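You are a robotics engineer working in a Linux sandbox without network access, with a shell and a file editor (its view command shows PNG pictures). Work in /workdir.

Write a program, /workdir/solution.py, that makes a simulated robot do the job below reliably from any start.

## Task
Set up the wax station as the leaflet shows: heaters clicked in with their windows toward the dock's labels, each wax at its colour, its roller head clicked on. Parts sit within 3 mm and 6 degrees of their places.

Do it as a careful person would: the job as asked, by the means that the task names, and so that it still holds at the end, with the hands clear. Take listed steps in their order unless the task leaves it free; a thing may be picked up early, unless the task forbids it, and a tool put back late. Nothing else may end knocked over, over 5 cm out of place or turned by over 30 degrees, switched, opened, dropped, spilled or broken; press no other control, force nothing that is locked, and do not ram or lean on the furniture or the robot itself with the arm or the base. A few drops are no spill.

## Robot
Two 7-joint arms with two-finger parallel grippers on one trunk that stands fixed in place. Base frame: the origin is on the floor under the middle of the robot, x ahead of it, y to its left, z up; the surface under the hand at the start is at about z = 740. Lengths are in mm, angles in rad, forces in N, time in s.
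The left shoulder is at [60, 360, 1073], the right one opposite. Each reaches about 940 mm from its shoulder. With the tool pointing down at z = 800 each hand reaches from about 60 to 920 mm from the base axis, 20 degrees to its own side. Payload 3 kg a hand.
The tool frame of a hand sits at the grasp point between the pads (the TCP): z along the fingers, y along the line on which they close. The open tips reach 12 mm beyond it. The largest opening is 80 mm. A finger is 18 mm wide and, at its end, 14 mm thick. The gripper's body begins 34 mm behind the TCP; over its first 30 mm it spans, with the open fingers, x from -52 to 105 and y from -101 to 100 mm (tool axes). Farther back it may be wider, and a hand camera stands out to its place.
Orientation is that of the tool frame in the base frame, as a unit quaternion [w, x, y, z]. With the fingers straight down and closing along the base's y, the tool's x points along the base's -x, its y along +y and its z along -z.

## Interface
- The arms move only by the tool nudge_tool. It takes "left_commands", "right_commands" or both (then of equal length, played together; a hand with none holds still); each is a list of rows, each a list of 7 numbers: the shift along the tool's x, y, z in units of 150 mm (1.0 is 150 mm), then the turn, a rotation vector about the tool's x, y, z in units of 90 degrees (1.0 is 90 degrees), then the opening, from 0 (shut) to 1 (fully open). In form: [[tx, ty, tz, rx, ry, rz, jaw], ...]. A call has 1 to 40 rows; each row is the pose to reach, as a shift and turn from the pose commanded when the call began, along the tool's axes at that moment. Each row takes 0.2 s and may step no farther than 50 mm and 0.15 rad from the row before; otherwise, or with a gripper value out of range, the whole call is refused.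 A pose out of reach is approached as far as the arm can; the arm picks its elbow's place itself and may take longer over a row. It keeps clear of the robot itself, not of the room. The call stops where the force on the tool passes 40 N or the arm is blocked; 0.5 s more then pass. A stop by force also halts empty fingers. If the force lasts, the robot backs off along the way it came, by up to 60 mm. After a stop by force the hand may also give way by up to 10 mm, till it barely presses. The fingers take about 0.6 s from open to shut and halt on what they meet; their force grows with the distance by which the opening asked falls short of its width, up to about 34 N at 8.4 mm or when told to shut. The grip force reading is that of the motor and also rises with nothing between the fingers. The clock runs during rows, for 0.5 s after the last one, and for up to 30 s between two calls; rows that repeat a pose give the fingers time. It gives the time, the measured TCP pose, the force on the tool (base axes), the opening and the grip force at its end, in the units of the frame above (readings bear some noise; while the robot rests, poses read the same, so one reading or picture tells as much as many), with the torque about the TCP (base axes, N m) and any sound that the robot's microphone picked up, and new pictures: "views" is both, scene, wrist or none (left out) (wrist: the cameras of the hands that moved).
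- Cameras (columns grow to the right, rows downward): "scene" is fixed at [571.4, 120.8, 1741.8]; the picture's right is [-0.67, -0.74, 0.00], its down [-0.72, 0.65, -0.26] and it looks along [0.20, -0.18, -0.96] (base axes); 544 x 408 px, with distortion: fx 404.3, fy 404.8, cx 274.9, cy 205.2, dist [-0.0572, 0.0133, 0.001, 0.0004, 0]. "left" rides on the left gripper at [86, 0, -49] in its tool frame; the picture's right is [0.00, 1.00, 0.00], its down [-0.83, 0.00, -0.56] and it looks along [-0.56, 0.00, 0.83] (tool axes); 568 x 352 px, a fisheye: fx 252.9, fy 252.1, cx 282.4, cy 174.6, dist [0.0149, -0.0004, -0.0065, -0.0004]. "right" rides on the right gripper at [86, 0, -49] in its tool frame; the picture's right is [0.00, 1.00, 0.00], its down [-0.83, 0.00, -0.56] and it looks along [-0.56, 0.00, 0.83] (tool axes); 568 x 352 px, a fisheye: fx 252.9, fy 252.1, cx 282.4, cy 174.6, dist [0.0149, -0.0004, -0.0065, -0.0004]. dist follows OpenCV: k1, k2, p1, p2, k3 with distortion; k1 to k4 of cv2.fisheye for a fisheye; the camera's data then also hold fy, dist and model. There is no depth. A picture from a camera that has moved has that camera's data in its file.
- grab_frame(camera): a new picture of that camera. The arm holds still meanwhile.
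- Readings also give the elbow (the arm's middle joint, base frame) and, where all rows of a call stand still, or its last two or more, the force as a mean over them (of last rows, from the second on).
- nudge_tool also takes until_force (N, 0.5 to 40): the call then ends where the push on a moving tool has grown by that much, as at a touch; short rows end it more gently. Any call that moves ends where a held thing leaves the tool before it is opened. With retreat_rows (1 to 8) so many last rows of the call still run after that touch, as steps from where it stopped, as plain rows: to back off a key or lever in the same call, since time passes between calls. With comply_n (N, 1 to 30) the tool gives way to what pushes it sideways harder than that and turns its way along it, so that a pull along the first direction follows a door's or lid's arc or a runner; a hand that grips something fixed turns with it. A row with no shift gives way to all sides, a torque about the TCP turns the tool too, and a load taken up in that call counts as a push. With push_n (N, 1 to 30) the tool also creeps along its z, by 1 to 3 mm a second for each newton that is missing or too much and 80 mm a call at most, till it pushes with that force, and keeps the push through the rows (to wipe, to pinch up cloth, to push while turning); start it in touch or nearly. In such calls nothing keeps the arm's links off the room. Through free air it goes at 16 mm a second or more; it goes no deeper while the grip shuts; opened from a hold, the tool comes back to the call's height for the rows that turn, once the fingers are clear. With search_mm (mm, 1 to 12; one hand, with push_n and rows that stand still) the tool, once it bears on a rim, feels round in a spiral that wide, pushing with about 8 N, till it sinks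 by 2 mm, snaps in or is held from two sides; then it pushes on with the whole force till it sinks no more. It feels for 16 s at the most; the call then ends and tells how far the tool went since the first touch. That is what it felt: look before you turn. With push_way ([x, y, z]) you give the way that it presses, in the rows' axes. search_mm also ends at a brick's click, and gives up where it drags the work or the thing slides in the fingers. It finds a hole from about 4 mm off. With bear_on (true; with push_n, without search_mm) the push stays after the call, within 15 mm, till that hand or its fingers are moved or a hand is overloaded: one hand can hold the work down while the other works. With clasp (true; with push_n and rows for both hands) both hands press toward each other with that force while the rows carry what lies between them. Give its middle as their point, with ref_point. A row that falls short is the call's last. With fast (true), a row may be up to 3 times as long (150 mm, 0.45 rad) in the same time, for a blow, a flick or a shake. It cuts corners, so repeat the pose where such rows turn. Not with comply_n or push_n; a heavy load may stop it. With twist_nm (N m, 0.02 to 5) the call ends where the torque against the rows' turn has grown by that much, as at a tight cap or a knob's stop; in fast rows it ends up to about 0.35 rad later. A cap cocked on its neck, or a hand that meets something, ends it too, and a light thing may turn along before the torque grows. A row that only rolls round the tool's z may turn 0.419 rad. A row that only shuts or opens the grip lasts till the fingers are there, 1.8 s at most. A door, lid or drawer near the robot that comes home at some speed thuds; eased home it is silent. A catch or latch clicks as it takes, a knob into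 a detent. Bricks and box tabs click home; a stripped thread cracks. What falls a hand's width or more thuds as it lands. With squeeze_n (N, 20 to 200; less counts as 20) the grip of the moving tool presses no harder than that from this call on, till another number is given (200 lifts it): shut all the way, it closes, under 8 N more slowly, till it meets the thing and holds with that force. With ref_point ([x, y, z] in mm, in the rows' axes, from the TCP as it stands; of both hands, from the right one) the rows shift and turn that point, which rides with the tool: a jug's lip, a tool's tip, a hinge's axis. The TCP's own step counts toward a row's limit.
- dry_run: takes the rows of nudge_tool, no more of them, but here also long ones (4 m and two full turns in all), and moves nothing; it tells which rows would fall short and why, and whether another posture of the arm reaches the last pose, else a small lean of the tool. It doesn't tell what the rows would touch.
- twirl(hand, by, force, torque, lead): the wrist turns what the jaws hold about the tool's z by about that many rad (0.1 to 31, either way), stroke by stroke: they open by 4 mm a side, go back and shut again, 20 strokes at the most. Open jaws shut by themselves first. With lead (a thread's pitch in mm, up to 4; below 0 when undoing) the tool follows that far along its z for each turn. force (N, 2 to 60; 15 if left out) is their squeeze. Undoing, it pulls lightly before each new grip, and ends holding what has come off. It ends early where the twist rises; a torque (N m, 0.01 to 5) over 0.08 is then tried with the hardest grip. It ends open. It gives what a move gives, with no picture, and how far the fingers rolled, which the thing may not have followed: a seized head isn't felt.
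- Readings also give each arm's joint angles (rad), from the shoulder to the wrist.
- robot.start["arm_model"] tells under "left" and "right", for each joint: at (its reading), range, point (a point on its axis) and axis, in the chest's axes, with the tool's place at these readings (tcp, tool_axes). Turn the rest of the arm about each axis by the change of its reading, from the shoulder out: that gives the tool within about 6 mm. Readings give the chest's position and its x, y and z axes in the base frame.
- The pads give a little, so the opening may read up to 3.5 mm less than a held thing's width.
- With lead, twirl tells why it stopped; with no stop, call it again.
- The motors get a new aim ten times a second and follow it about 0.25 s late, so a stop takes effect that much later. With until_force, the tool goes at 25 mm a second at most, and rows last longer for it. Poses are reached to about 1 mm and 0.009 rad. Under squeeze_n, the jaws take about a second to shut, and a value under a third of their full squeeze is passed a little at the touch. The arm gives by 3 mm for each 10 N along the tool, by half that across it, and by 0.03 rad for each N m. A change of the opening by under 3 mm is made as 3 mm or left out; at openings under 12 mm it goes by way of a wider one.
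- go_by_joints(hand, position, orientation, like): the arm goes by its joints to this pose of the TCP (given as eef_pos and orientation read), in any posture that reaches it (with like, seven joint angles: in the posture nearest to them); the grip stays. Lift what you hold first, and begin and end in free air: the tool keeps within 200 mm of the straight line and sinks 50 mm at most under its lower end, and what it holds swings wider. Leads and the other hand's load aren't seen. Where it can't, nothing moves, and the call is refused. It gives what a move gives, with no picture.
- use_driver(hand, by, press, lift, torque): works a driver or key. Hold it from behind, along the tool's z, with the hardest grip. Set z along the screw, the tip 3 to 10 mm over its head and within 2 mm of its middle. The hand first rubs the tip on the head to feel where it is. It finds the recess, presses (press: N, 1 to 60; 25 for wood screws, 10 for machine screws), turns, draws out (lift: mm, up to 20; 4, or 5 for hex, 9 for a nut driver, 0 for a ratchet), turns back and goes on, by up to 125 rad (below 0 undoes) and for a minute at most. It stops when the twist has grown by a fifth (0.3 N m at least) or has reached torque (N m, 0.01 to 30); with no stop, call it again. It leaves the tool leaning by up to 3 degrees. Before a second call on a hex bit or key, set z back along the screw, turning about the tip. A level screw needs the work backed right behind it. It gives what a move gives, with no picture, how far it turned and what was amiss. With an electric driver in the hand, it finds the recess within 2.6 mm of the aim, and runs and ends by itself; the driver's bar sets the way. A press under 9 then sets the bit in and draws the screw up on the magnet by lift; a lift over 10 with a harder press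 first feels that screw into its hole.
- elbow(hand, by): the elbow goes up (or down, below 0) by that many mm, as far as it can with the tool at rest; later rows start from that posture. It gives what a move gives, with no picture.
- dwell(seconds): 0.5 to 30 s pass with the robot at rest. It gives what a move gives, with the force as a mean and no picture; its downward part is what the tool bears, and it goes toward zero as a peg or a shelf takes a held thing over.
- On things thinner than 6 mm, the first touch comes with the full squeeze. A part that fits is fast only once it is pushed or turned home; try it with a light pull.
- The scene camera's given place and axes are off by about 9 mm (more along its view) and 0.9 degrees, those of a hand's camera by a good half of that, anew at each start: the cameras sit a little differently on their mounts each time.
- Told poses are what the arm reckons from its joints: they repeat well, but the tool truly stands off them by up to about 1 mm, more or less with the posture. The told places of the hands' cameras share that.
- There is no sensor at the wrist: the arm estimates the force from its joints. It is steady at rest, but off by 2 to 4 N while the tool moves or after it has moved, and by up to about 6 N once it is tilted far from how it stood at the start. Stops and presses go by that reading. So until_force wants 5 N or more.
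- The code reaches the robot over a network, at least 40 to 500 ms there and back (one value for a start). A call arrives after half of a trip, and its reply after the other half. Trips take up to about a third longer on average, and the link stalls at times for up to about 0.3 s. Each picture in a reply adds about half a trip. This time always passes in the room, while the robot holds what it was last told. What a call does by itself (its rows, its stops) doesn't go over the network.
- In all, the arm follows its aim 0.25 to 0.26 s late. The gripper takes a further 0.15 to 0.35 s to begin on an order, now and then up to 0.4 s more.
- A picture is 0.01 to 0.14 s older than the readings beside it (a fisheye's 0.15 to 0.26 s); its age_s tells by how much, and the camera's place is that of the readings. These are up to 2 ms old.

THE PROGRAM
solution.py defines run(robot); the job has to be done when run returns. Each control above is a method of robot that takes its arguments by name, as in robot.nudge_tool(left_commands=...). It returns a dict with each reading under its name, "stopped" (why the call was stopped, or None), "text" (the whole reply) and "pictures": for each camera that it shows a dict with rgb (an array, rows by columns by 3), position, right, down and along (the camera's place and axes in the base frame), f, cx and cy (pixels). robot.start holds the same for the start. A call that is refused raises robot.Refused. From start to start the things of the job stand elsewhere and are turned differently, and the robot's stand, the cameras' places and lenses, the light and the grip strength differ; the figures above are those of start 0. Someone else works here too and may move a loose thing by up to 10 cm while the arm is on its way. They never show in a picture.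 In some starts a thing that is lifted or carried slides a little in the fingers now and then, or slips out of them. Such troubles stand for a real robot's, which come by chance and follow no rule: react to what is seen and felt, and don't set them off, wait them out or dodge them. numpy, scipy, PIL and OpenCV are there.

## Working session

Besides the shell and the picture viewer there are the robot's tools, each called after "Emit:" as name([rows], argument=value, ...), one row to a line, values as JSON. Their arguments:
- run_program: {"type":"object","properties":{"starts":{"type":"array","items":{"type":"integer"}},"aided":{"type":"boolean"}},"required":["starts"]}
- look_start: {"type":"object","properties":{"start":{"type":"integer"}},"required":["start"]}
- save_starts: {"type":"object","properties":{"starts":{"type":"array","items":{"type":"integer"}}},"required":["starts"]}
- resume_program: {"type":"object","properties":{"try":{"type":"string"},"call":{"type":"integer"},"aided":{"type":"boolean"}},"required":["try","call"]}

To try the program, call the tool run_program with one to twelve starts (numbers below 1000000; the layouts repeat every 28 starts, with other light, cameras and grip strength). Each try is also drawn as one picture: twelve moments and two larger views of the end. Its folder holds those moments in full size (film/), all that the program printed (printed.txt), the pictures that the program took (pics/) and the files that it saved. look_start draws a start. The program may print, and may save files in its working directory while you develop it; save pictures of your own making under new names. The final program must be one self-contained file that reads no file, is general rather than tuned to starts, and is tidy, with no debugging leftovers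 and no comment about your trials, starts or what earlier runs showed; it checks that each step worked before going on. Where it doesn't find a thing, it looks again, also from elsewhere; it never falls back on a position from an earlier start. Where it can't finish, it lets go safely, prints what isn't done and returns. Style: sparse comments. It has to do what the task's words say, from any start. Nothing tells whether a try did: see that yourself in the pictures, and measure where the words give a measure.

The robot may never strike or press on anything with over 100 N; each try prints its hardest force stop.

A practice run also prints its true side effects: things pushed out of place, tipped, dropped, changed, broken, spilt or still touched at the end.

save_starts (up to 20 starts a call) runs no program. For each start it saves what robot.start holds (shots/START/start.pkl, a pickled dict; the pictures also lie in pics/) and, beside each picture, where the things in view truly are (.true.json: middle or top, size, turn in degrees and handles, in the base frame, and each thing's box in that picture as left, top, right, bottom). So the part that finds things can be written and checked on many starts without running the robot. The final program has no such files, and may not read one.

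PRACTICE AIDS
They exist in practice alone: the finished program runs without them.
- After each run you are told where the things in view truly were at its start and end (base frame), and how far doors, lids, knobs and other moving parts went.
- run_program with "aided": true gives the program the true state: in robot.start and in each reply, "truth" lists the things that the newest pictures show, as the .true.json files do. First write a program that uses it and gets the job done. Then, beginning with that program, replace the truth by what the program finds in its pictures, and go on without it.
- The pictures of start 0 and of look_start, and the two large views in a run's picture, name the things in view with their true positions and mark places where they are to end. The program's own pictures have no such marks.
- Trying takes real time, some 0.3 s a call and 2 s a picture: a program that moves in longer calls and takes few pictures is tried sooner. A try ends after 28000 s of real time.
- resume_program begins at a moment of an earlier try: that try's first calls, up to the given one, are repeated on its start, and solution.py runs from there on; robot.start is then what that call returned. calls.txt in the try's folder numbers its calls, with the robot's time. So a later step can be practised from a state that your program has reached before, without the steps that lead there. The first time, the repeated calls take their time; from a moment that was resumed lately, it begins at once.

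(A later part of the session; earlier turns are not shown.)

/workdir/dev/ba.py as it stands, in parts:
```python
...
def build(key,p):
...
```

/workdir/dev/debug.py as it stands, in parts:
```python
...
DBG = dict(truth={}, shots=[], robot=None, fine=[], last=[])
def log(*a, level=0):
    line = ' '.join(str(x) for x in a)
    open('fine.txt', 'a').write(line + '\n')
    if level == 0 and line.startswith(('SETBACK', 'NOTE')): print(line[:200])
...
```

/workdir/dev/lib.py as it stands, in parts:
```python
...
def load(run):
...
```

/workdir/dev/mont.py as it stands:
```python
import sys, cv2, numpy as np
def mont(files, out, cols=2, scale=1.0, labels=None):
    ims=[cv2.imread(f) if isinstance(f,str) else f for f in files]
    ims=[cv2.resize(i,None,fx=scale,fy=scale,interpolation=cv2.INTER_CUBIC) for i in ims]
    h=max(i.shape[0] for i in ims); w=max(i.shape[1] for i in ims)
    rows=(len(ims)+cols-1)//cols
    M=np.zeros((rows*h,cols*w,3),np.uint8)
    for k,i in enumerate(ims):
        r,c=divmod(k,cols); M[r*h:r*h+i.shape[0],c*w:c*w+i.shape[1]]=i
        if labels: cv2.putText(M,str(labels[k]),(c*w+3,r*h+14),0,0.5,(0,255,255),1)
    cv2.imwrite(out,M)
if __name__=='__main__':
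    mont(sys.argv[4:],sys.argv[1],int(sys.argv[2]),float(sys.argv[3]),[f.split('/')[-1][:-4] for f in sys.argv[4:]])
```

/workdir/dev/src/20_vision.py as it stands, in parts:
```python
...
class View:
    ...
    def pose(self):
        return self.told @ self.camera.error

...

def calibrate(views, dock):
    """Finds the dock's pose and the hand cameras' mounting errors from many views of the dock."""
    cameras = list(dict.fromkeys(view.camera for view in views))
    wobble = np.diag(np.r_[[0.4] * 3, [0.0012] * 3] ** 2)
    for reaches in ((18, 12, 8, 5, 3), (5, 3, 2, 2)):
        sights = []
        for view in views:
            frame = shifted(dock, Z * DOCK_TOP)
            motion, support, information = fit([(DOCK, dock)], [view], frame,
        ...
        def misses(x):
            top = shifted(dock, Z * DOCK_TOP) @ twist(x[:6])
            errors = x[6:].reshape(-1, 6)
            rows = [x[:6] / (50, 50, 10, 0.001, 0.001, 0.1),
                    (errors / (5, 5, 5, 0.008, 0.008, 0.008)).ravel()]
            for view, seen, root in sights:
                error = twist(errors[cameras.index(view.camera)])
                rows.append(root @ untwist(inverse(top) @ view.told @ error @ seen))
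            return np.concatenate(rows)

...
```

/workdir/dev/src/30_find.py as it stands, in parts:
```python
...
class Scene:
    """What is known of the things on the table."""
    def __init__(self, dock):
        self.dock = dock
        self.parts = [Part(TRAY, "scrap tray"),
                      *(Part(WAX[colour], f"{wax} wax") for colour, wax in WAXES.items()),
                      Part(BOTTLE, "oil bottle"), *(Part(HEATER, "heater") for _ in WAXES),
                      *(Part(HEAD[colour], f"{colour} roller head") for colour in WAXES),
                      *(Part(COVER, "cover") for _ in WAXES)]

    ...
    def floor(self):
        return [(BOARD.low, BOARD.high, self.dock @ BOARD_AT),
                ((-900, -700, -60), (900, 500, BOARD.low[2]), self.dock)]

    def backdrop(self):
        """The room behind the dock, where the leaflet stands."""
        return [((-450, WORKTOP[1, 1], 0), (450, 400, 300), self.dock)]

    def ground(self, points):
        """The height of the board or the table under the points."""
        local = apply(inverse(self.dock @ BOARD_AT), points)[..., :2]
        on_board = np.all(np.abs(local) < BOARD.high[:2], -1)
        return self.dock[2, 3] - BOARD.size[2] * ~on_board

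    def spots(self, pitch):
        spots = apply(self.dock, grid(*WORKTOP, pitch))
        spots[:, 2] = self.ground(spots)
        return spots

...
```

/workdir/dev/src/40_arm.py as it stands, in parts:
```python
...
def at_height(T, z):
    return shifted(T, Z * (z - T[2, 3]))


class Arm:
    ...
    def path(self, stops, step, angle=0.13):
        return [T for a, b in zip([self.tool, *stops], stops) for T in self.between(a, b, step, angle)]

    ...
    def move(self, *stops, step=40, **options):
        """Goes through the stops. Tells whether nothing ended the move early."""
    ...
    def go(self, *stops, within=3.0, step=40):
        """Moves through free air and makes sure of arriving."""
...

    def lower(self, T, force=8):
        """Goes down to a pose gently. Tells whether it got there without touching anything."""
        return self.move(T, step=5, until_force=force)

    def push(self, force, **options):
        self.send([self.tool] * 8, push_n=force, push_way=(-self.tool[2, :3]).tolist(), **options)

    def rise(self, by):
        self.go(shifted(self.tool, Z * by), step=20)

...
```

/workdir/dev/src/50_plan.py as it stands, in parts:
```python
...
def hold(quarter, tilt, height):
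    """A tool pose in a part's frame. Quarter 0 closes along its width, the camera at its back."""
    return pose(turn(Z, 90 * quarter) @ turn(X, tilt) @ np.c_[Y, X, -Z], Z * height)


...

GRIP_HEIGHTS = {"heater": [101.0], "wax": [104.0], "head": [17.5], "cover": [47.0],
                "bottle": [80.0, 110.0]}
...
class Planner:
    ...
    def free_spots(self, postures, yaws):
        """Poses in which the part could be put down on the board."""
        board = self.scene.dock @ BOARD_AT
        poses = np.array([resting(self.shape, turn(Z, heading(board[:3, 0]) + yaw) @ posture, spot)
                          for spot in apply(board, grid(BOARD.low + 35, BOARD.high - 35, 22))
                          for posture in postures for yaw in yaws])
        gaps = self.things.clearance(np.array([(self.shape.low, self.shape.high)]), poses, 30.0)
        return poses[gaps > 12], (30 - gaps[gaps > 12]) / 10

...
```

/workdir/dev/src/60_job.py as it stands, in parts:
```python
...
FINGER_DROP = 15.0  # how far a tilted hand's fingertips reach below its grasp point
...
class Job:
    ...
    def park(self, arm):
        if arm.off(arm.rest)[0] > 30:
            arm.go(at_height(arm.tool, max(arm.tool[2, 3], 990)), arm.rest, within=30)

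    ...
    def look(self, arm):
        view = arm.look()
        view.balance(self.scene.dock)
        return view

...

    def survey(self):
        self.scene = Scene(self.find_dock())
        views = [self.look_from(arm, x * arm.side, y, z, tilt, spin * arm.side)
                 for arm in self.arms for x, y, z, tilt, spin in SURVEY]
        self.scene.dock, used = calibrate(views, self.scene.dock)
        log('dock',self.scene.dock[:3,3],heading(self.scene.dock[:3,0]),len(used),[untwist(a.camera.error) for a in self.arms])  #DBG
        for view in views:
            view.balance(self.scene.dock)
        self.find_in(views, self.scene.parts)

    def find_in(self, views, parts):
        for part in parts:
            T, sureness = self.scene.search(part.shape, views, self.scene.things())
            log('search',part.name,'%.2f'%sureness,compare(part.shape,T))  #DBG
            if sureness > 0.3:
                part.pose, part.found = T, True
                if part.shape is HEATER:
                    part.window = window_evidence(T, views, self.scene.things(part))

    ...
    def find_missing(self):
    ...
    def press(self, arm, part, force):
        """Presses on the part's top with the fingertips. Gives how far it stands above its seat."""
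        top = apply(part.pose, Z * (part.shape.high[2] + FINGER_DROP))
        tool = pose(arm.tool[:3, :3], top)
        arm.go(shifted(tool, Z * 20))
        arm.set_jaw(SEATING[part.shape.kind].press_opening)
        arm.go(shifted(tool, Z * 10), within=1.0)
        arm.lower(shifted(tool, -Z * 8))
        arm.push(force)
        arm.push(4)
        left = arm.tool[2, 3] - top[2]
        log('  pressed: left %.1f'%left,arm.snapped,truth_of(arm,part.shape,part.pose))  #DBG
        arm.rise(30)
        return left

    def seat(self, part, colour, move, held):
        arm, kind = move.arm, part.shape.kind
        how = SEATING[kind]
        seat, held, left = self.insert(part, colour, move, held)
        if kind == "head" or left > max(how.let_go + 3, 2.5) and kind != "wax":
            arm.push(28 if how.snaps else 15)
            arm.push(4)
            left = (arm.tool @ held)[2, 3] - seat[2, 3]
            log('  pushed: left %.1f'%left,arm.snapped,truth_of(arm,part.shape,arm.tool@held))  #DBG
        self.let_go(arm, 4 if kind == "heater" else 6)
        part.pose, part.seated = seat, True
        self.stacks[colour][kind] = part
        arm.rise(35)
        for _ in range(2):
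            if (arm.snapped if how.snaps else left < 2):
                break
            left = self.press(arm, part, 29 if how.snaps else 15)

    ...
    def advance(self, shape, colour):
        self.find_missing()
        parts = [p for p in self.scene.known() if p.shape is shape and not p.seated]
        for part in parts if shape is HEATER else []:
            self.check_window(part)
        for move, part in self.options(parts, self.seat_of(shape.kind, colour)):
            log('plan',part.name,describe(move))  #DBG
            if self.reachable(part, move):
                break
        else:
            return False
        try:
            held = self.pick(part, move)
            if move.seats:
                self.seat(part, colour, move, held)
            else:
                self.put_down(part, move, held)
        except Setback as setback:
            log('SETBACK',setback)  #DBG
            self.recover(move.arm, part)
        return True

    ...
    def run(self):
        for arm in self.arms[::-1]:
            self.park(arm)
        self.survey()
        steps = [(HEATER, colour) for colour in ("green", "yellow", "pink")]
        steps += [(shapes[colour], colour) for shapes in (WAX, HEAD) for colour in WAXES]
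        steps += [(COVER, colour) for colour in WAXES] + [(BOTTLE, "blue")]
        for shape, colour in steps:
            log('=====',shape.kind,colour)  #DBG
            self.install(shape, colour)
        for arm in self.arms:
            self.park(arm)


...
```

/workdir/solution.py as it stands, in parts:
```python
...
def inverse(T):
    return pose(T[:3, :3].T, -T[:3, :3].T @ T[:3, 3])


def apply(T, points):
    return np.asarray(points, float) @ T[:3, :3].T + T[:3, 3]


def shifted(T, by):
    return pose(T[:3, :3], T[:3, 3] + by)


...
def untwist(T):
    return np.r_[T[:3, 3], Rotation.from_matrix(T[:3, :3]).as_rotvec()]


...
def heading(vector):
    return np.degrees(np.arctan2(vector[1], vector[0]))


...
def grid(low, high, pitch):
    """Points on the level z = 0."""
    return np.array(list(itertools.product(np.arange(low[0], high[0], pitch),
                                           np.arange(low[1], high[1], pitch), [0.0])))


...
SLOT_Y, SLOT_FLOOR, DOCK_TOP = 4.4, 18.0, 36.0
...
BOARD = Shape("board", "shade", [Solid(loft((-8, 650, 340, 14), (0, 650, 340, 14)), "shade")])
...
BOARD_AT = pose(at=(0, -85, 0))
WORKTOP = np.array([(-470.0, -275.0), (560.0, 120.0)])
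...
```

```bash
cd /workdir; grep -v '\[shot' runs/010_start26/fine.txt | cut -c1-200 | sed -n '141,260p'
```

```text
    l 13 {} jaw 0 -> [812.9  47.2 980.5] off [-0.7  1.3 -0.2] 0.2 F [-2.7 -0.6 -3.3] op 59.8 250.0  
    l 3 {} jaw 0 -> [813.8  44.  891.7] off [ 0.2 -1.9  0.5] 0.4 F [-2.2  0.9 -1.2] op 59.8 251.4  
  in hand heater 0.74 1 change [0.6 0.2 0.2] [-0.1  0.5 -0. ] at [814.7  44.1 840.9] yaw -90 tilt 0 | true-me [-0.7 -0.1  1.1] yaw -90 tilt 0
  seat seen 0.71 [-1.7  0.4  0.3] [ 0. -0.  0.]
    l 3 {} jaw 0 -> [858.4  48.5 891.7] off [-0.   1.   0.5] 0.2 F [-2.4  1.2 -1.2] op 59.8 253.0  
    l 1 {} jaw 0 -> [858.5  47.5 887. ] off [ 0.1 -0.  -0.2] 0.4 F [-3.   0.  -1.2] op 59.8 253.9  
    l 3 {'until_force': 8} jaw 0 -> [858.4  47.2 882.1] off [-0.  -0.3  8.9] 0.3 F [-3.5  0.8 -0.4] op 59.8 255.3 stopped in row 3 (left hand): the force on the tool changed by as much as was asked; t
  lowered: left 16.9 lowest 8.0 at [859.2  47.2 831.3] yaw -90 tilt 0 | true-me [-1.2 -0.2  0.7] yaw -90 tilt 0
    l 1 {} jaw 0 -> [858.2  48.5 889.8] off [-0.2  1.  -1.4] 0.3 F [-3.5  0.9 -3.8] op 59.8 256.4  
    l 2 {} jaw 0 -> [813.8  45.8 892.3] off [ 0.7 -0.2  1.3] 0.3 F [-4.4 -0.2 -0.4] op 59.8 257.6  
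  in hand heater 0.73 1 change [-0.1 -0.  -0. ] [-0.2  0.5  0. ] at [814.6  45.1 841.6] yaw -90 tilt 1 | true-me [-0.6 -1.1  0.4] yaw -90 tilt 0
  seat seen 0.71 [0.3 0.2 0.4] [-0.  -0.  -0.1]
    l 3 {} jaw 0 -> [857.6  45.5 891.6] off [-0.8  0.   0.2] 0.3 F [-3.3  0.5 -1.6] op 59.8 259.2  
    l 1 {} jaw 0 -> [858.8  45.4 887.1] off [ 0.4 -0.1 -0.3] 0.2 F [-3.8 -0.6 -1.7] op 59.8 260.0  
    l 3 {'until_force': 8} jaw 0 -> [858.3  45.7 873.8] off [-0.1  0.2  0.4] 0.2 F [-2.3  0.4 -1.3] op 59.8 261.3  
  lowered: left 8.4 lowest 8.0 at [858.8  45.7 823. ] yaw -90 tilt 0 | true-me [-0.8  0.3  1. ] yaw -90 tilt 0
    l 3 {} jaw 64 -> [858.3  46.1 873.2] off [ 0.   0.4 -0.6] 0.1 F [-2.   0.9 -1.6] op 62.2 262.8  
    l 2 {} jaw 64 -> [858.2  45.3 908.9] off [-0.1 -0.8  0.7] 0.1 F [-3.   1.2 -0.6] op 63.9 263.9  pop
    l 1 {} jaw 64 -> [858.7  45.5 898.7] off [-0.2  0.2 -0.9] 0.0 F [-3.   0.6  0.6] op 63.9 264.9  
    l 3 {} jaw 42 -> [858.6  45.5 898.7] off [-0.1  0.   0. ] 0.0 F [-3.   0.6  0.6] op 42.2 266.6  
    l 1 {} jaw 42 -> [859.   45.4 890.9] off [0.1 0.1 1.3] 0.1 F [-2.   0.6  0.7] op 42.2 267.4  
    l 1 {} jaw 42 -> [858.6  45.4 888.3] off [-0.3  0.1 -1.3] 0.0 F [-1.   1.5  0.9] op 42.2 268.3  
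    l 1 {} jaw 42 -> [858.7  45.3 890.2] off [-0.2 -0.   0.6] 0.0 F [-1.   0.8  0.8] op 42.2 269.1  
    l 4 {'until_force': 8} jaw 42 -> [859.2  45.  883.8] off [ 0.3 -0.3 12.2] 0.1 F [-3.2  0.2  2.7] op 42.2 270.8 stopped in row 4 (left hand): the force on the tool changed by as much as was asked; 
    l 8 {'push_n': 29, 'push_way': [-0.6293971531287406, 0.005771279093701351, 0.7770623629870763]} jaw 42 -> [858.7  44.7 882.3] off [-0.5 -0.3 -1.5] 0.8 F [-13.4   4.5  28.6] op 41.5 273.0  snap
    l 8 {'push_n': 4, 'push_way': [-0.6397125714943381, -0.0005204137289144869, 0.7686140481682939]} jaw 42 -> [858.9  45.  882.5] off [0.2 0.3 0.2] 0.7 F [-3.2 -0.6  4.2] op 42.2 275.3  
  pressed: left 2.9 True at [858.9  45.3 814.6] yaw -90 tilt 0 | true-me [-0.9  2.7  1.4] yaw -90 tilt 0
    l 2 {} jaw 42 -> [859.3  45.3 909.8] off [ 0.4  0.3 -2.7] 0.4 F [-3.5  0.6 -0.3] op 42.2 276.8  
===== wax yellow
plan honey wax right c1.2 az  -6 t 35^ L537 -> az  -0 t 35^ L414 h101 to [ 632.4 -221.3  746.2]
    l 18 {} jaw 42 -> [ 449.6  439.2 1079.7] off [-0.4 -0.8 -0.3] 0.1 F [-1.4  0.5  0.5] op 42.2 282.7  
    r 12 {} jaw 61 -> [ 763.2 -237.3  924.2] off [ 0.5 -3.  -0. ] 0.2 F [-2.   0.2 -0.6] op 60.9 287.2  
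    r 1 {} jaw 61 -> [ 763.5 -233.4  924.7] off [0.8 0.9 0.5] 0.2 F [-2.1 -0.3 -0.3] op 60.9 289.0  
  before grip honey wax 0.88 moved [-0.7  0.2  0. ] at [ 762.  -234.   804.2] yaw 84 tilt 0 | true-me [1.  0.  1.8] yaw -96 tilt 0
    r 1 {} jaw 61 -> [ 761.3 -234.1  889.3] off [-0.7 -0.1  0.1] 0.5 F [-2.1 -0.1  1. ] op 60.9 290.2  
  before grip honey wax 0.89 moved [0.3 0.4 0. ] at [ 762.3 -233.7  804.2] yaw 84 tilt 0 | true-me [ 0.7 -0.3  1.8] yaw -96 tilt 0
    r 1 {} jaw 61 -> [ 762.4 -233.5  888.6] off [ 0.1  0.2 -0.6] 0.3 F [-1.2  0.  -0.2] op 60.9 291.4  
    r 9 {'until_force': 8} jaw 61 -> [ 762.3 -234.4  847.2] off [-0.  -0.7 -0. ] 0.5 F [-2.2  0.9  0.5] op 60.9 293.9  
    r 3 {'squeeze_n': 200} jaw 0 -> [ 762.1 -234.4  847.2] off [-0.2  0.   0. ] 0.1 F [-2.1  0.8  0.2] op 49.3 295.6  
    r 10 {} jaw 0 -> [ 762.5 -234.4  947.6] off [130.1 -13.1 -30.8] 5.9 F [-1.8  0.6 -1.1] op 0.0 297.2 stopped in row 4 (right hand): the held thing left the tool; the commanded pose is now the measu
SETBACK the right arm was stopped: stopped in row 4 (right hand): the held thing left the tool; the commanded pose is now the measured one
    r 3 {} jaw 12 -> [ 762.5 -234.3  947.7] off [0.  0.1 0.1] 0.1 F [-1.6  0.9 -0.7] op 11.9 298.8  
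    r 3 {} jaw 12 -> [ 762.9 -234.7  987.9] off [ 0.4 -0.4  0.2] 0.1 F [-1.  -0.3 -1.4] op 11.9 300.1  
    r 4 {} jaw 12 -> [ 692.4 -153.7  996.2] off [-0.5  0.4 -0. ] 0.4 F [-1.4  0.7 -2.1] op 11.9 301.6  
    r 6 {} jaw 12 -> [ 693.1 -314.8  997.1] off [ 1.  -0.7  0.9] 0.6 F [-1.2  1.3 -0.8] op 11.9 303.8  
    r 4 {} jaw 12 -> [ 743.3 -233.6  965.3] off [ 0.8  0.7 -0.9] 0.2 F [-2.4 -0.3 -1. ] op 11.9 305.6  
    r 4 {} jaw 12 -> [ 642.6 -234.5  966.7] off [ 0.1 -0.7  0.5] 0.2 F [-1.3  0.6 -0.1] op 11.9 307.5  
search honey wax 0.63 at [ 821.  -235.6  770.5] yaw 88 tilt 78 | true-me [-0.   0.6  2.5] yaw -91 tilt 76
===== wax pink
plan rose wax right c5.8 az   4 t 40^ L612 -> az  -0 t 40^ L711 h104 SEAT
    r 7 {} jaw 61 -> [ 851.6 -246.1  922.9] off [-0.6  0.8 -1.3] 0.4 F [-1.9  0.4 -0.9] op 61.5 313.8  
  before grip rose wax 0.03 moved [1.5 1.2 0. ] at [ 853.7 -245.6  804.2] yaw -89 tilt 0 | true-me [-0.7 -0.4  1.8] yaw -86 tilt 0
SETBACK things aren't where they were
    r 3 {} jaw 74 -> [ 851.5 -246.4  924.3] off [-0.1 -0.3  1.4] 0.2 F [-1.5  0.5 -1. ] op 73.8 315.8  
    r 3 {} jaw 74 -> [ 851.2 -246.3  963.5] off [-0.3  0.1 -0.8] 0.1 F [-1.6 -0.2 -1.5] op 73.8 317.1  
    r 4 {} jaw 74 -> [ 763.  -166.7  995.6] off [ 0.4 -0.3 -0.6] 0.4 F [-2.   1.1 -0.4] op 73.8 318.7  
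    r 5 {} jaw 74 -> [ 761.3 -325.9  996.7] off [-0.6  0.5  0.5] 0.4 F [-1.7  1.1 -1.4] op 73.8 320.7  
    r 4 {} jaw 74 -> [ 812.1 -247.3  965.8] off [-0.1 -0.6 -0.4] 0.6 F [-1.2  0.6  0.6] op 73.8 322.5  
    r 4 {} jaw 74 -> [ 711.9 -246.8  965.8] off [-0.3 -0.6 -0.4] 0.2 F [-0.6  1.1 -0.9] op 73.8 324.4  
search rose wax 0.65 at [ 927.6 -249.   756. ] yaw 87 tilt 90 | true-me [-1.6  1.   4. ] yaw -93 tilt 90
===== wax green
plan aloe wax right c0.0 az -51 t 40^ L458 -> az  -0 t 40^ L676 h104 SEAT
    r 10 {} jaw 61 -> [ 655.  -296.7  924.9] off [ 0.9 -0.3  0.7] 0.3 F [-1.2  1.5 -1.1] op 61.5 331.2  
  before grip aloe wax 0.76 moved [-0.5  0.8  0. ] at [ 653.6 -295.6  804.2] yaw -141 tilt 0 | true-me [ 0.4 -0.4  1.8] yaw -141 tilt 0
    r 1 {} jaw 61 -> [ 653.  -294.5  889.3] off [-0.6  1.1  0.1] 0.5 F [-1.1  0.9 -0.7] op 61.5 333.2  
  before grip aloe wax 0.80 moved [ 0.2 -0.7  0. ] at [ 653.7 -296.2  804.2] yaw -141 tilt 0 | true-me [0.3 0.2 1.8] yaw -141 tilt 0
    r 1 {} jaw 61 -> [ 653.7 -296.4  888.7] off [-0.  -0.2 -0.5] 0.4 F [-1.4  1.7 -0.3] op 61.5 334.6  
    r 8 {'until_force': 8} jaw 61 -> [ 654.2 -295.9  850.4] off [0.5 0.3 0.2] 0.3 F [-1.5  0.8  0.6] op 61.5 336.8  
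    r 3 {'squeeze_n': 200} jaw 0 -> [ 654.1 -295.8  850.4] off [-0.1  0.1  0. ] 0.2 F [-1.8  0.8  0.5] op 49.3 339.4  
    r 16 {} jaw 0 -> [812.1 -28.6 983.6] off [-0.4  0.3 -0.6] 0.3 F [-1.9  0.4 -1.8] op 49.3 343.3  
    r 1 {} jaw 0 -> [813.6 -28.7 976. ] off [ 1.1  0.2 -0.4] 0.5 F [-0.6  1.1 -1.1] op 49.3 344.3  
  in hand aloe wax 0.68 1 change [ 2.2  0.  -0.7] [-0.  -2.5  0. ] at [812.  -28.3 932.3] yaw -90 tilt 3 | true-me [ 1.  -0.7 -0.3] yaw -90 tilt 0
  seat seen 0.94 [-1.7  0.6  0. ] [-0.  -0.  -0.2]
    r 3 {} jaw 0 -> [856.9 -27.7 974.3] off [-0.  -0.4 -0.1] 0.3 F [-1.8  0.3 -1.6] op 49.3 345.9  
    r 1 {} jaw 0 -> [856.1 -27.  970.5] off [-0.8  0.3  0.1] 0.3 F [-1.   0.6 -0.5] op 49.3 346.8  
    r 1 {} jaw 0 -> [857.3 -27.7 971.2] off [ 0.4 -0.4  0.8] 0.4 F [-1.5  1.2 -0.8] op 49.3 347.7  
    r 1 {} jaw 0 -> [857.6 -28.1 969.6] off [ 0.7 -0.8 -0.8] 0.5 F [-1.5  1.  -1.1] op 49.3 349.3  
    r 1 {} jaw 0 -> [856.4 -26.9 970.5] off [-0.5  0.4  0.1] 0.4 F [-1.3  0.4 -1.8] op 49.3 350.1  
    r 18 {'until_force': 8} jaw 0 -> [856.1 -27.  962.5] off [-0.8  0.3 81.1] 0.5 F [-2.4  0.6 -2.9] op 49.3 351.6 stopped in row 4 (right hand): the force on the tool changed by as much as was asked;
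  lowered: left 90.1 lowest 9.0 at [857.1 -27.3 918.5] yaw -90 tilt 0 | true-me [0.9 0.3 0.5] yaw -90 tilt 2
    r 1 {} jaw 0 -> [857.1 -27.6 976.5] off [ 0.2 -0.3  2.1] 0.2 F [-2.7  1.  -2.5] op 49.3 352.7  
    r 2 {} jaw 0 -> [811.4 -28.8 973.6] off [ 0.1  0.1 -0.8] 0.8 F [ 1.2  0.6 -2.4] op 49.3 353.8  
  in hand aloe wax 0.70 1 change [-0.3  0.   0.7] [ 0.3  3.8 -0.1] at [816.  -28.7 929.6] yaw -90 tilt 4 | true-me [ 2.  -0.3  0.4] yaw -90 tilt 8
  seat seen 0.24 [-1.1 -4.3 -0. ] [ 0.  -0.   0.1]
SETBACK the seat isn't where it was
    r 3 {} jaw 61 -> [811.  -29.1 973.3] off [-0.4 -0.3 -0.3] 0.9 F [-0.7 -0.1 -0.7] op 61.5 356.0  
    r 3 {} jaw 61 -> [ 810.8  -28.8 1013.2] off [-0.2  0.3 -0.1] 0.0 F [-1.4  0.3 -2.1] op 61.5 357.3  
    r 4 {} jaw 61 -> [742.1  50.9 996.4] off [ 0.3 -0.6  0.2] 0.7 F [-1.4  1.1 -0.7] op 61.5 358.8  
    r 5 {} jaw 61 -> [ 741.6 -107.1  996. ] off [ 0.6  1.4 -0.2] 0.3 F [-2.   1.8 -1.1] op 61.5 360.8  
    r 4 {} jaw 61 -> [791.  -28.7 965.1] off [-0.4  0.  -1.1] 0.5 F [-1.3  0.7 -0.4] op 61.5 362.8  
    r 4 {} jaw 61 -> [691.9 -30.  966.2] off [ 0.5 -1.8 -0. ] 0.6 F [-1.4  0.4 -0.9] op 61.5 364.6  
search aloe wax 0.34 at [736.9 -26.  778.9] yaw -88 tilt 104 | true-me [6.1 2.  0.1] yaw -87 tilt 115
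===== head yellow
```

```bash
cd /workdir; cat shots/26/pics/*scene.true.json 2>/dev/null | python3 -c "
import json,sys
d=json.load(sys.stdin)
for t in (d if isinstance(d,list) else d.get('things',d)): print(t)
" | cut -c1-330; cat runs/010_start26/printed.txt | tail -30
```

```text
{'name': 'wax heater dock', 'centre': [853.0, 16.0, 766.0], 'size': [300.0, 100.0, 36.0], 'yaw': -90.0, 'tilt': 0, 'foot_top_z': [748.0, 784.0], 'box': [223, 127, 338, 240]}
{'name': 'honey wax cartridge', 'centre': [763.0, -234.0, 806.0], 'size': [49.0, 24.0, 116.0], 'yaw': -96.0, 'tilt': 0, 'foot_top_z': [748.0, 864.0], 'box': [316, 264, 345, 299]}
{'name': 'clear roller cover', 'centre': [733.0, 126.0, 772.0], 'size': [56.0, 31.0, 48.0], 'yaw': -86.0, 'tilt': 0, 'foot_top_z': [748.0, 796.0], 'box': [195, 166, 222, 196]}
{'name': 'rose wax cartridge', 'centre': [853.0, -246.0, 806.0], 'size': [49.0, 24.0, 116.0], 'yaw': -86.0, 'tilt': 0, 'foot_top_z': [748.0, 864.0], 'box': [348, 240, 382, 275]}
{'name': 'clear roller cover', 'centre': [733.0, 26.0, 772.0], 'size': [56.0, 31.0, 48.0], 'yaw': -93.0, 'tilt': 0, 'foot_top_z': [748.0, 796.0], 'box': [224, 195, 250, 226]}
{'name': 'aloe wax cartridge', 'centre': [654.0, -296.0, 806.0], 'size': [49.0, 24.0, 116.0], 'yaw': -141.0, 'tilt': 0, 'foot_top_z': [748.0, 864.0], 'box': [305, 327, 324, 358]}
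{'name': 'clear roller cover', 'centre': [757.0, -75.0, 772.0], 'size': [56.0, 31.0, 48.0], 'yaw': 7.0, 'tilt': 0, 'foot_top_z': [748.0, 796.0], 'box': [262, 220, 288, 251]}
{'name': 'after wax oil bottle', 'centre': [668.0, -144.0, 804.0], 'size': [34.0, 34.0, 112.0], 'yaw': -90.0, 'tilt': 0, 'foot_top_z': [748.0, 860.0], 'box': [266, 271, 275, 292]}
{'name': 'roll-on heater', 'centre': [673.0, 271.0, 798.0], 'size': [60.0, 36.0, 100.0], 'yaw': -82.0, 'tilt': 0, 'foot_top_z': [748.0, 848.0], 'box': [128, 128, 166, 172]}
{'name': 'yellow roller head', 'centre': [653.0, 56.0, 762.0], 'size': [46.0, 22.0, 28.0], 'yaw': -85.0, 'tilt': 0, 'foot_top_z': [748.0, 776.0], 'box': [192, 216, 206, 225]}
{'name': 'roll-on heater', 'centre': [763.0, 259.0, 798.0], 'size': [60.0, 36.0, 100.0], 'yaw': -95.0, 'tilt': 0, 'foot_top_z': [748.0, 848.0], 'box': [164, 108, 197, 153]}
{'name': 'pink roller head', 'centre': [653.0, -34.0, 762.0], 'size': [46.0, 22.0, 28.0], 'yaw': -98.0, 'tilt': 0, 'foot_top_z': [748.0, 776.0]}
{'name': 'roll-on heater', 'centre': [853.0, 271.0, 798.0], 'size': [60.0, 36.0, 100.0], 'yaw': -87.0, 'tilt': 0, 'foot_top_z': [748.0, 848.0], 'box': [191, 83, 222, 128]}
{'name': 'green roller head', 'centre': [653.0, 146.0, 762.0], 'size': [46.0, 22.0, 28.0], 'yaw': -90.0, 'tilt': 0, 'foot_top_z': [748.0, 776.0], 'box': [168, 189, 188, 210]}
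{'name': 'wax station board', 'centre': [768.0, 16.0, 744.0], 'size': [650.0, 340.0, 8.0], 'yaw': -90.0, 'tilt': 0, 'foot_top_z': [740.0, 748.0], 'box': [114, 84, 402, 365]}
SETBACK the right arm was stopped: stopped in row 4 (right hand): the held thing left the tool; the commanded pose is now the measured one
SETBACK the right arm was stopped: stopped in row 4 (right hand): the held thing left the tool; the commanded pose is now the measured one
SETBACK things aren't where they were
SETBACK the seat isn't where it was
Traceback (most recent call last):
  File "solution.py", line 1410, in run
    Job(robot).run()
    ~~~~~~~~~~~~~~^^
  File "solution.py", line 1403, in run
    self.install(shape, colour)
    ~~~~~~~~~~~~^^^^^^^^^^^^^^^
  File "solution.py", line 1391, in install
    if shape.kind in self.stacks[colour] or not self.advance(shape, colour):
                                                ~~~~~~~~~~~~^^^^^^^^^^^^^^^
  File "solution.py", line 1365, in advance
    for move, part in self.options(parts, self.seat_of(shape.kind, colour)):
                                          ~~~~~~~~~~~~^^^^^^^^^^^^^^^^^^^^
  File "solution.py", line 1254, in seat_of
    under = stack[base].pose if base else self.scene.dock @ pose(at=(SLOT_X[colour], 5, 0))
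            ~~~~~^^^^^^
KeyError: 'wax'
```

```bash
cd /workdir; cat > /tmp/a.py <<'E'
exec(open('/workdir/dev/lib.py').read())
S,cams,V,T=load('010_start26')
print(len(S))
ims=[]
for i in (60,61,62,63):
    s=S[i]; print(i,s['cam'],[(t['name'][:6],t['centre'],t['tilt']) for t in s['truth'] if 'aloe' in t['name'] or 'heater' in t['name']])
    im=s['pic']['rgb'][...,::-1]
    ims.append(cv2.resize(im[40:300,150:420],None,fx=3,fy=3,interpolation=cv2.INTER_CUBIC))
cv2.imwrite('/workdir/view/a.png',np.vstack([np.hstack(ims[:2]),np.hstack(ims[2:])]))
E
python3 /tmp/a.py
```

```text
68
60 right [('wax he', [853.0, 18.0, 766.0], 0), ('aloe w', [655.0, -296.0, 806.0], 0), ('roll-o', [858.0, -27.0, 817.0], 0), ('roll-o', [858.0, 123.0, 816.0], 0), ('roll-o', [858.0, 48.0, 816.0], 0)]
61 right [('wax he', [853.0, 18.0, 766.0], 0), ('aloe w', [813.0, -29.0, 932.0], 0), ('roll-o', [858.0, -27.0, 817.0], 0), ('roll-o', [858.0, 123.0, 816.0], 0), ('roll-o', [858.0, 48.0, 816.0], 0)]
62 right [('wax he', [853.0, 18.0, 766.0], 0), ('aloe w', [858.0, -27.0, 919.0], 2), ('roll-o', [859.0, -28.0, 818.0], 1), ('roll-o', [858.0, 123.0, 816.0], 0), ('roll-o', [858.0, 48.0, 816.0], 0)]
63 right [('wax he', [853.0, 18.0, 766.0], 0), ('aloe w', [818.0, -29.0, 930.0], 8), ('roll-o', [841.0, -28.0, 833.0], 19), ('roll-o', [858.0, 123.0, 816.0], 0), ('roll-o', [858.0, 48.0, 816.0], 0)]
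```

View /workdir/view/a.png

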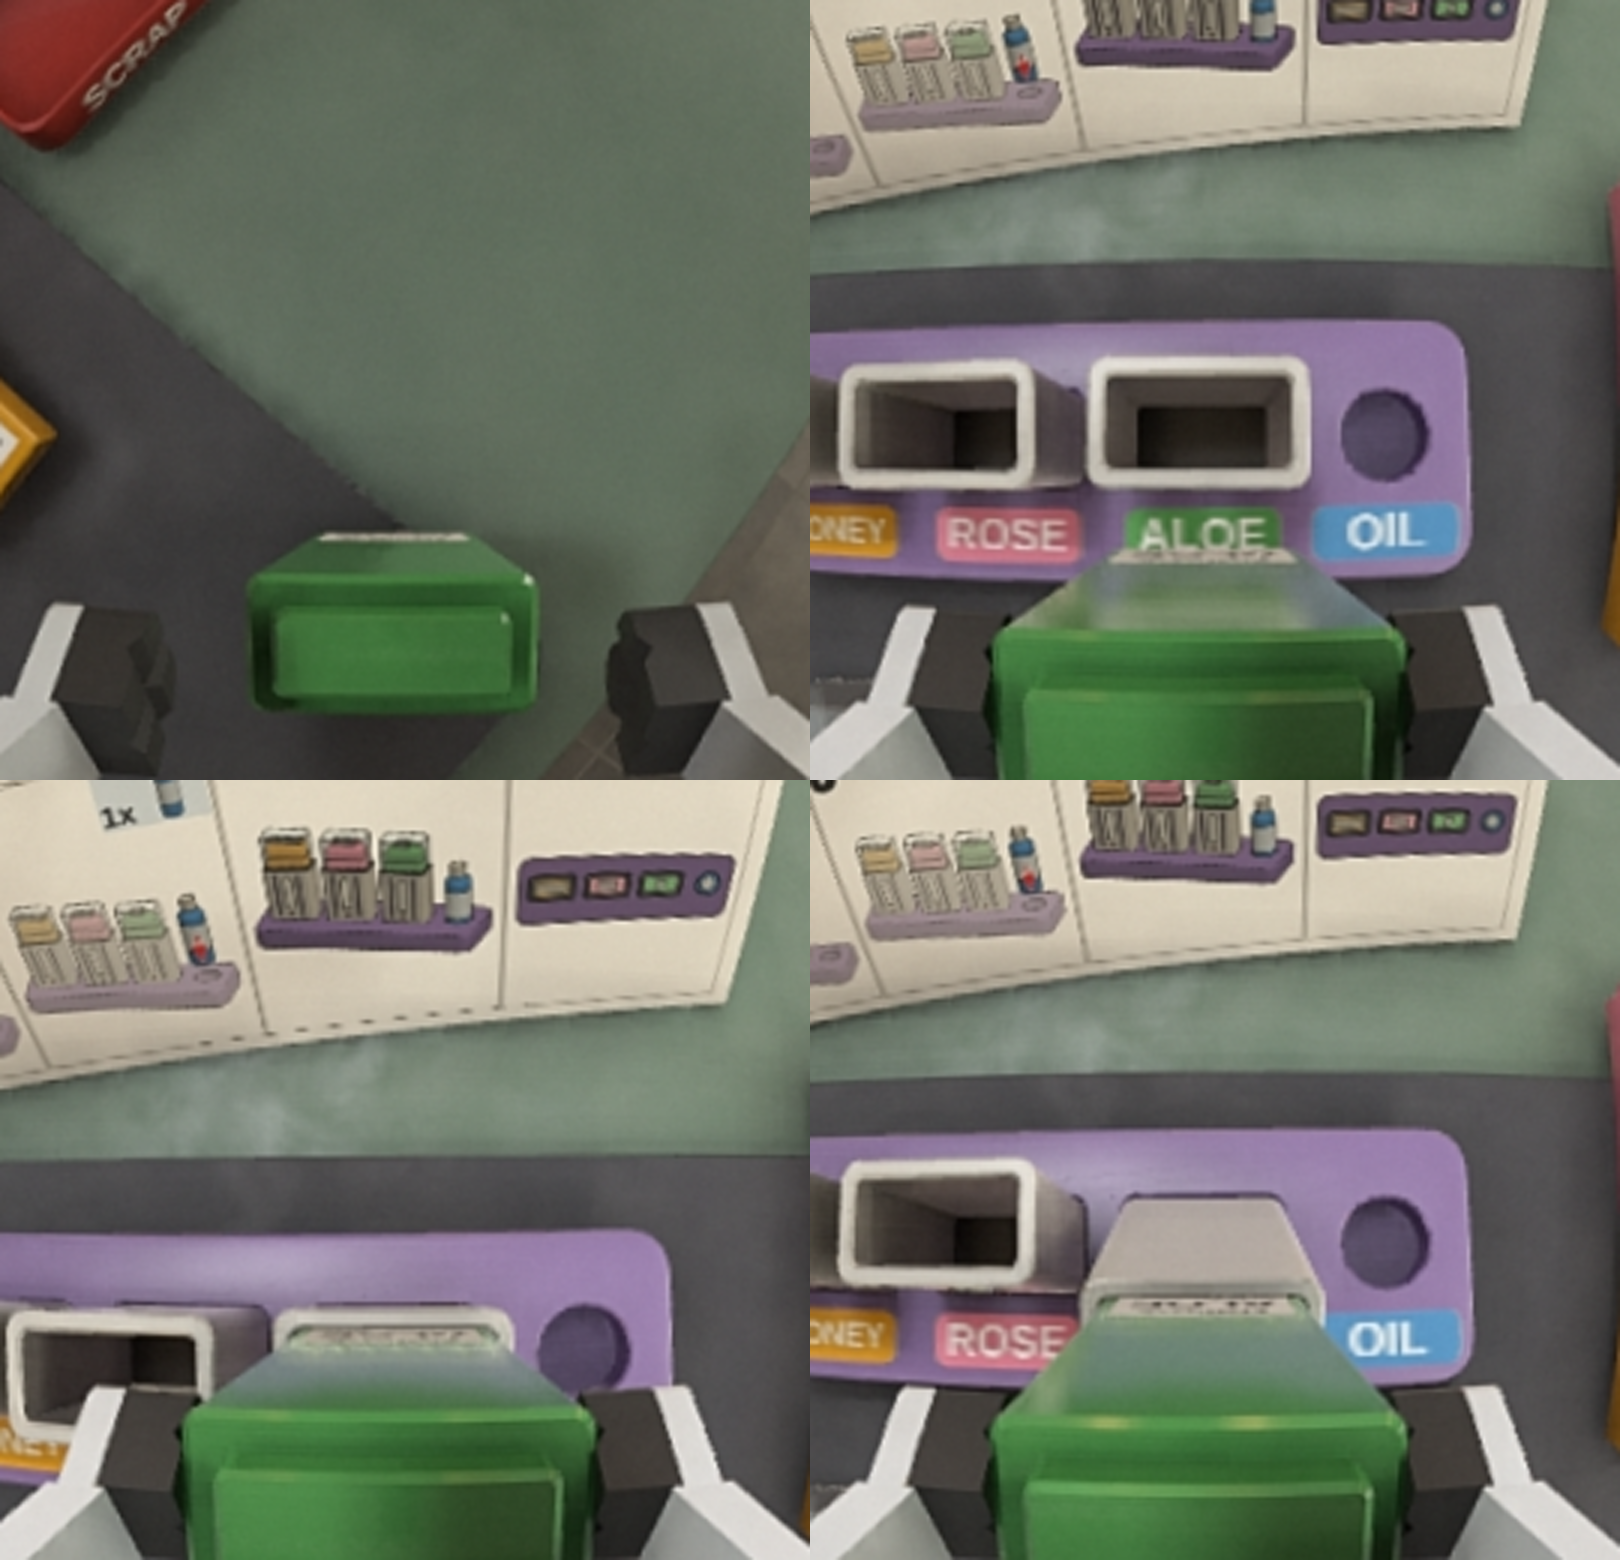

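```bash
cd /workdir; cat runs/010_start26/calls.txt | sed -n '1,12p;215,228p' | cut -c1-200; python3 - <<'E'
import json,glob
zs=set()
for f in glob.glob('/workdir/shots/*/pics/*scene.true.json'):
    d=json.load(open(f))
    for t in (d if isinstance(d,list) else d.get('things',d)):
        if 'board' in t['name'] or 'dock' in t['name']: zs.add((t['name'],tuple(t['foot_top_z'])))
print(zs)
E
cat dev/t_find.py; cat dev/t_plan.py
```

```text
1 4.3 s nudge_tool
2 8.5 s nudge_tool
3 12.6 s nudge_tool
4 12.8 s grab_frame
5 14.8 s nudge_tool
6 14.9 s grab_frame
7 17.0 s nudge_tool
8 17.2 s grab_frame
9 20.0 s nudge_tool
10 20.2 s grab_frame
11 22.6 s nudge_tool
12 22.8 s grab_frame
215 343.3 s nudge_tool
216 344.3 s nudge_tool
217 344.5 s grab_frame
218 345.9 s nudge_tool
219 346.8 s nudge_tool
220 347.7 s nudge_tool
221 349.3 s nudge_tool
222 350.1 s nudge_tool
223 351.6 s nudge_tool
224 351.8 s grab_frame
225 352.7 s nudge_tool
226 353.8 s nudge_tool
227 354.0 s grab_frame
228 356.0 s nudge_tool
{('wax heater dock', (748.0, 784.0)), ('wax station board', (740.0, 748.0))}
exec(open('/workdir/dev/lib.py').read())
import os
runs=sys.argv[1:] or [r for r in sorted(os.listdir('/workdir/runs')) if r[:3] in('008','009')]
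for r in runs:
    S,cams,V,TR=load(r); V=list(V.values())
    t0=time.time()
    d=rough_dock(V[:1]); td=true_pose([t for t in TR if 'dock' in t['name']][0])
    print(r,'rough',untwist(inverse(td)@d)[:3],'%.1f'%degrees_between(td,d),'%.1fs'%(time.time()-t0),end=' ')
    d=pose(turn(Z,heading(d[:3,0])),d[:3,3])
    for v in V: v.balance(d)
    d,used=calibrate(V,d)
    for v in V: v.balance(d)
    print('cal',untwist(inverse(td)@d)[:3],len(used),'%.1fs'%(time.time()-t0))
    sc=Scene(d); known=[(DOCK,d)]
    for sh in [TRAY,*WAX.values(),BOTTLE,HEATER,HEATER,HEATER,*HEAD.values(),COVER,COVER,COVER,COVER,HEATER,WAX['pink'],HEAD['yellow']]:
        t0=time.time(); T,q=sc.search(sh,V,known)
        if T is None: print('   ',sh.kind,sh.colour,'none'); continue
        m=apply(T,sh.middle)
        t=min([t for t in TR if shape_of(t['name']) is sh] or [dict(centre=[0,0,0],yaw=0,tilt=0)],key=lambda t:np.linalg.norm(m-t['centre']))
        dy=wrapped(heading(T[:3,0])-t['yaw'],360 if sh is HEATER else 180)
        print('   %-7s %-6s q %.2f'%(sh.kind,sh.colour,q),m-t['centre'],'dyaw %.1f'%dy,'tilt %.0f/%d'%(np.degrees(np.arccos(min(T[2,2],1))),t['tilt']),'%.1fs'%(time.time()-t0),('win %.1f'%window_evidence(T,V,known) if sh is HEATER else ''),('axis %.0f yaw %.0f'%(heading(T[:3,2]),t['yaw']) if t['tilt']>10 else ''))
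        if q>0.4: known.append((sh,T))
exec(open('/workdir/dev/lib.py').read())
class FakeArm(Arm):
    def __init__(s,n):
        s.name=n; s.side=1 if n=='left' else -1; s.shoulder=np.array([60.,360*s.side,1073])
arms=[FakeArm('left'),FakeArm('right')]
def layout(n):
    T={}
    for f in glob.glob(f'/workdir/shots/{n}/pics/*.true.json'):
        for t in json.load(open(f))['things']: T[(t['name'],tuple(t['centre']))]=t
    return list(T.values())
def tp(t):
    sh=shape_of(t['name'])
    if t['tilt']<10: return true_pose(t)
    wide=t['foot_top_z'][1]-t['foot_top_z'][0]<40
    R=turn(Z,t['yaw'])@turn(X,-90) if wide else turn(Z,t['yaw']+180)@turn(Y,90)
    return pose(R,np.array(t['centre'])-R@sh.middle)
def scene_of(n):
    L=layout(n); sc=Scene(true_pose([t for t in L if 'dock' in t['name']][0]))
    for t in L:
        sh=shape_of(t['name'])
        for p in sc.parts:
            if p.shape is sh and not p.found: p.pose=tp(t); p.found=True; break
    return sc
def descr(m):
    a=m.start@m.grasp; b=m.end@m.grasp
    f=lambda T:'az%4.0f t%3.0f%s L%.0f'%(heading(T[:3,2]),np.degrees(np.arccos(-T[2,2])),'^' if T[2,0]>0 else 'v',np.linalg.norm(wrists(m.arm,T[None])[0]-m.arm.shoulder))
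    return '%s c%.1f %s -> %s h%.0f'%(m.arm.name[0],m.cost,f(a),f(b),m.grasp[2,3])
if __name__=='__main__':
  for n in map(int,sys.argv[1:]):
    sc=scene_of(n); d=sc.dock; print('== layout',n,d[:2,3])
    st=lambda c,z:d@pose(at=(SLOT_X[c],5,z))
    jobs=[(HEATER,st(c,18)) for c in ('green','yellow','pink')]+[(WAX[c],st(c,24)) for c in WAXES]+[(HEAD[c],st(c,131.6)) for c in WAXES]+[(COVER,st(c,118)) for c in WAXES]+[(BOTTLE,st('blue',18))]
    for sh,seat in jobs:
        t0=time.time()
        for hop in range(3):
            cand=[p for p in sc.parts if p.shape is sh and p.found and not p.seated]
            if not cand: break
            opts=[(m,p) for p in cand for m in Planner(sc,arms,p).direct(seat)[:1]] or [(m,p) for p in cand for m in Planner(sc,arms,p).by_spot(seat)[:1]]
            if not opts: print('   NO PLAN',cand[0].name,cand[0].pose[:3,3]); break
            m,p=min(opts,key=lambda o:o[0].cost)
            if (not m.seats and not (sh.kind=='wax' and is_upright(p.pose))) or m.cost>7: print('  ',p.name,descr(m),'' if m.seats else 'via %s'%apply(inverse(d),m.end[:3,3])[:2],'%.1fs'%(time.time()-t0))
            p.pose=m.end
            if m.seats: p.seated=True; break
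```

```bash
cd /workdir; python3 - <<'E'
import re
def sub(f,a,b,n=1):
    s=open(f).read(); assert s.count(a)>=1,(f,a); open(f,'w').write(s.replace(a,b) if n==0 else s.replace(a,b,n))
V='dev/src/20_vision.py'; F='dev/src/30_find.py'; J='dev/src/60_job.py'; P='dev/src/50_plan.py'; A='dev/src/40_arm.py'
sub(V,'def calibrate(views, dock):','def calibrate(views, dock, height_doubt):')
sub(V,'x[:6] / (50, 50, 10, 0.001, 0.001, 0.1)','x[:6] / (50, 50, height_doubt, 0.001, 0.001, 0.1)')
sub(F,'''        self.dock = dock
        self.parts''','''        self.site = dock  # where the dock stood at first, which tells where the board is
        self.dock = dock
        self.parts''')
sub(F,'''        return [(BOARD.low, BOARD.high, self.dock @ BOARD_AT),
                ((-900, -700, -60), (900, 500, BOARD.low[2]), self.dock)]''','''        return [(BOARD.low, BOARD.high, self.site @ BOARD_AT),
                ((-900, -700, -60), (900, 500, BOARD.low[2]), self.site)]''')
sub(F,'(450, 400, 300), self.dock)]','(450, 400, 300), self.site)]')
sub(F,'inverse(self.dock @ BOARD_AT)','inverse(self.site @ BOARD_AT)')
sub(F,'return self.dock[2, 3] - BOARD.size[2]','return self.site[2, 3] - BOARD.size[2]')
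sub(F,'apply(self.dock, grid(*WORKTOP, pitch))','apply(self.site, grid(*WORKTOP, pitch))')
sub(P,'board = self.scene.dock @ BOARD_AT','board = self.scene.site @ BOARD_AT')
sub(J,'''        self.scene.dock, used = calibrate(views, self.scene.dock)
        log('dock',self.scene.dock[:3,3],heading(self.scene.dock[:3,0]),len(used),[untwist(a.camera.error) for a in self.arms])  #DBG
''','''        dock, used = calibrate(views, self.scene.dock, 10)
        log('dock',dock[:3,3],heading(dock[:3,0]),len(used),[untwist(a.camera.error) for a in self.arms])  #DBG
        self.scene = Scene(dock)
        dock, used = calibrate(views, self.feel_height(self.arms[1]), 0.02)
        log('dock',dock[:3,3],heading(dock[:3,0]),len(used),[untwist(a.camera.error) for a in self.arms])  #DBG
        self.scene = Scene(dock)
''')
sub(J,'''    def find_in(self''','''    def feel_height(self, arm):
        """Touches the dock's top. Gives the dock's pose with the height that was felt."""
        dock = self.scene.dock
        tool = dock @ pose(at=(80, -25, DOCK_TOP + FINGER_DROP)) @ hold(0, 40, 0)
        arm.jaw = 20
        arm.go(at_height(arm.tool, tool[2, 3] + 180), shifted(tool, Z * 180))
        arm.lower(shifted(tool, Z * 10), step=25)
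        arm.lower(shifted(tool, -Z * 20))
        arm.push(5)
        error = arm.tool[2, 3] - tool[2, 3]
        arm.rise(180)
        return shifted(dock, Z * error) if abs(error) < 8 else dock

    def find_in(self''')
sub(A,'''    def lower(self, T, force=8):''','''    def lower(self, T, force=8, step=5):''')
sub(A,'self.move(T, step=5, until_force=force)','self.move(T, step=step, until_force=force)')
sub(J,'''        if kind == "head" or left > max(how.let_go + 3, 2.5) and kind != "wax":''','''        if kind == "heater":
            arm.go(shifted(arm.tool, Z * (13.5 - left)))
        if kind == "head":''')
sub(J,'"heater": [101.0]','"heater": [101.0]') if False else None
sub(P,'"heater": [101.0]','"heater": [103.0]')
sub(J,'        arm.push(force)\n','        arm.push(force, comply_n=3)\n')
sub(J,'''        self.find_missing()
        parts =''','''        checkpoint(self)  #DBG
        self.find_missing()
        parts =''')
sub(J,'''        for arm in self.arms[::-1]:
            self.park(arm)
        self.survey()
''','''        if not restore(self):  #DBG
            self.prepare()  #DBG
        if False:  #DBG
            self.prepare()
''') if False else None
sub(J,'''        for arm in self.arms[::-1]:
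            self.park(arm)
        self.survey()
''','''        self.survey()
''')
sub(J,'''    def survey(self):
''','''    def survey(self):
        if restore(self): return  #DBG
        for arm in self.arms[::-1]:
            self.park(arm)
''')
sub(J,'''            log('=====',shape.kind,colour)  #DBG
''','''            log('=====',shape.kind,colour)  #DBG
            if shape.kind == STOP_AT: checkpoint(self); return  #DBG
''')
E
cat >> dev/debug.py <<'E'
def checkpoint(job):
    sc = job.scene; P = sc.parts
    st = dict(site=sc.site, dock=sc.dock, parts=[{k: v for k, v in p.__dict__.items() if k != 'shape'} for p in P],
              stacks={c: {k: P.index(p) for k, p in s.items()} for c, s in job.stacks.items()},
              cams=[a.camera.error for a in job.arms], jaws=[a.jaw for a in job.arms], tools=[a.tool for a in job.arms])
    DBG['robot'].dwell(seconds=0.5); DBG['robot'].n += 1
    pickle.dump(st, open('state_%d.pk' % DBG['robot'].n, 'wb')); log('  CHECKPOINT', DBG['robot'].n, level=1)
def restore(job):
    if DBG['robot'].start['clock'] < 1: return False
    import glob, os
    for f in sorted(glob.glob('/workdir/runs/*/state_*.pk'), key=os.path.getmtime):
        st = pickle.load(open(f, 'rb'))
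        if all(np.linalg.norm(a.tool[:3, 3] - T[:3, 3]) < 0.35 for a, T in zip(job.arms, st['tools'])): break
    else: raise SystemExit('no checkpoint')
    print('restored', f); DBG['robot'].n = int(f.split('_')[-1][:-3])
    job.scene = sc = Scene(st['site']); sc.dock = st['dock']
    for p, d in zip(sc.parts, st['parts']): p.__dict__.update(d)
    job.stacks = {c: {k: sc.parts[i] for k, i in s.items()} for c, s in st['stacks'].items()}
    for a, e, j in zip(job.arms, st['cams'], st['jaws']): a.camera.error, a.jaw = e, j
    return True
STOP_AT = None
E
cat > dev/build.sh <<'E'
#!/bin/bash
# build.sh [final | extra python lines...]
cd /workdir
if [ "$1" = final ]; then cat dev/src/*.py | grep -v '#DBG' > solution.py; else cat dev/src/*.py dev/debug.py > solution.py; for a in "$@"; do if [ -f "$a" ]; then cat "$a"; else echo "$a"; fi >> solution.py; done; fi
python3 -m py_compile solution.py && wc -l solution.py
E
sed -i 's/self.scene.dock)$/self.scene.dock)/; s/view.balance(self.scene.dock)/view.balance(self.scene.site)/' dev/src/60_job.py
dev/build.sh "STOP_AT='wax'"
```

```text
1507 solution.py
```

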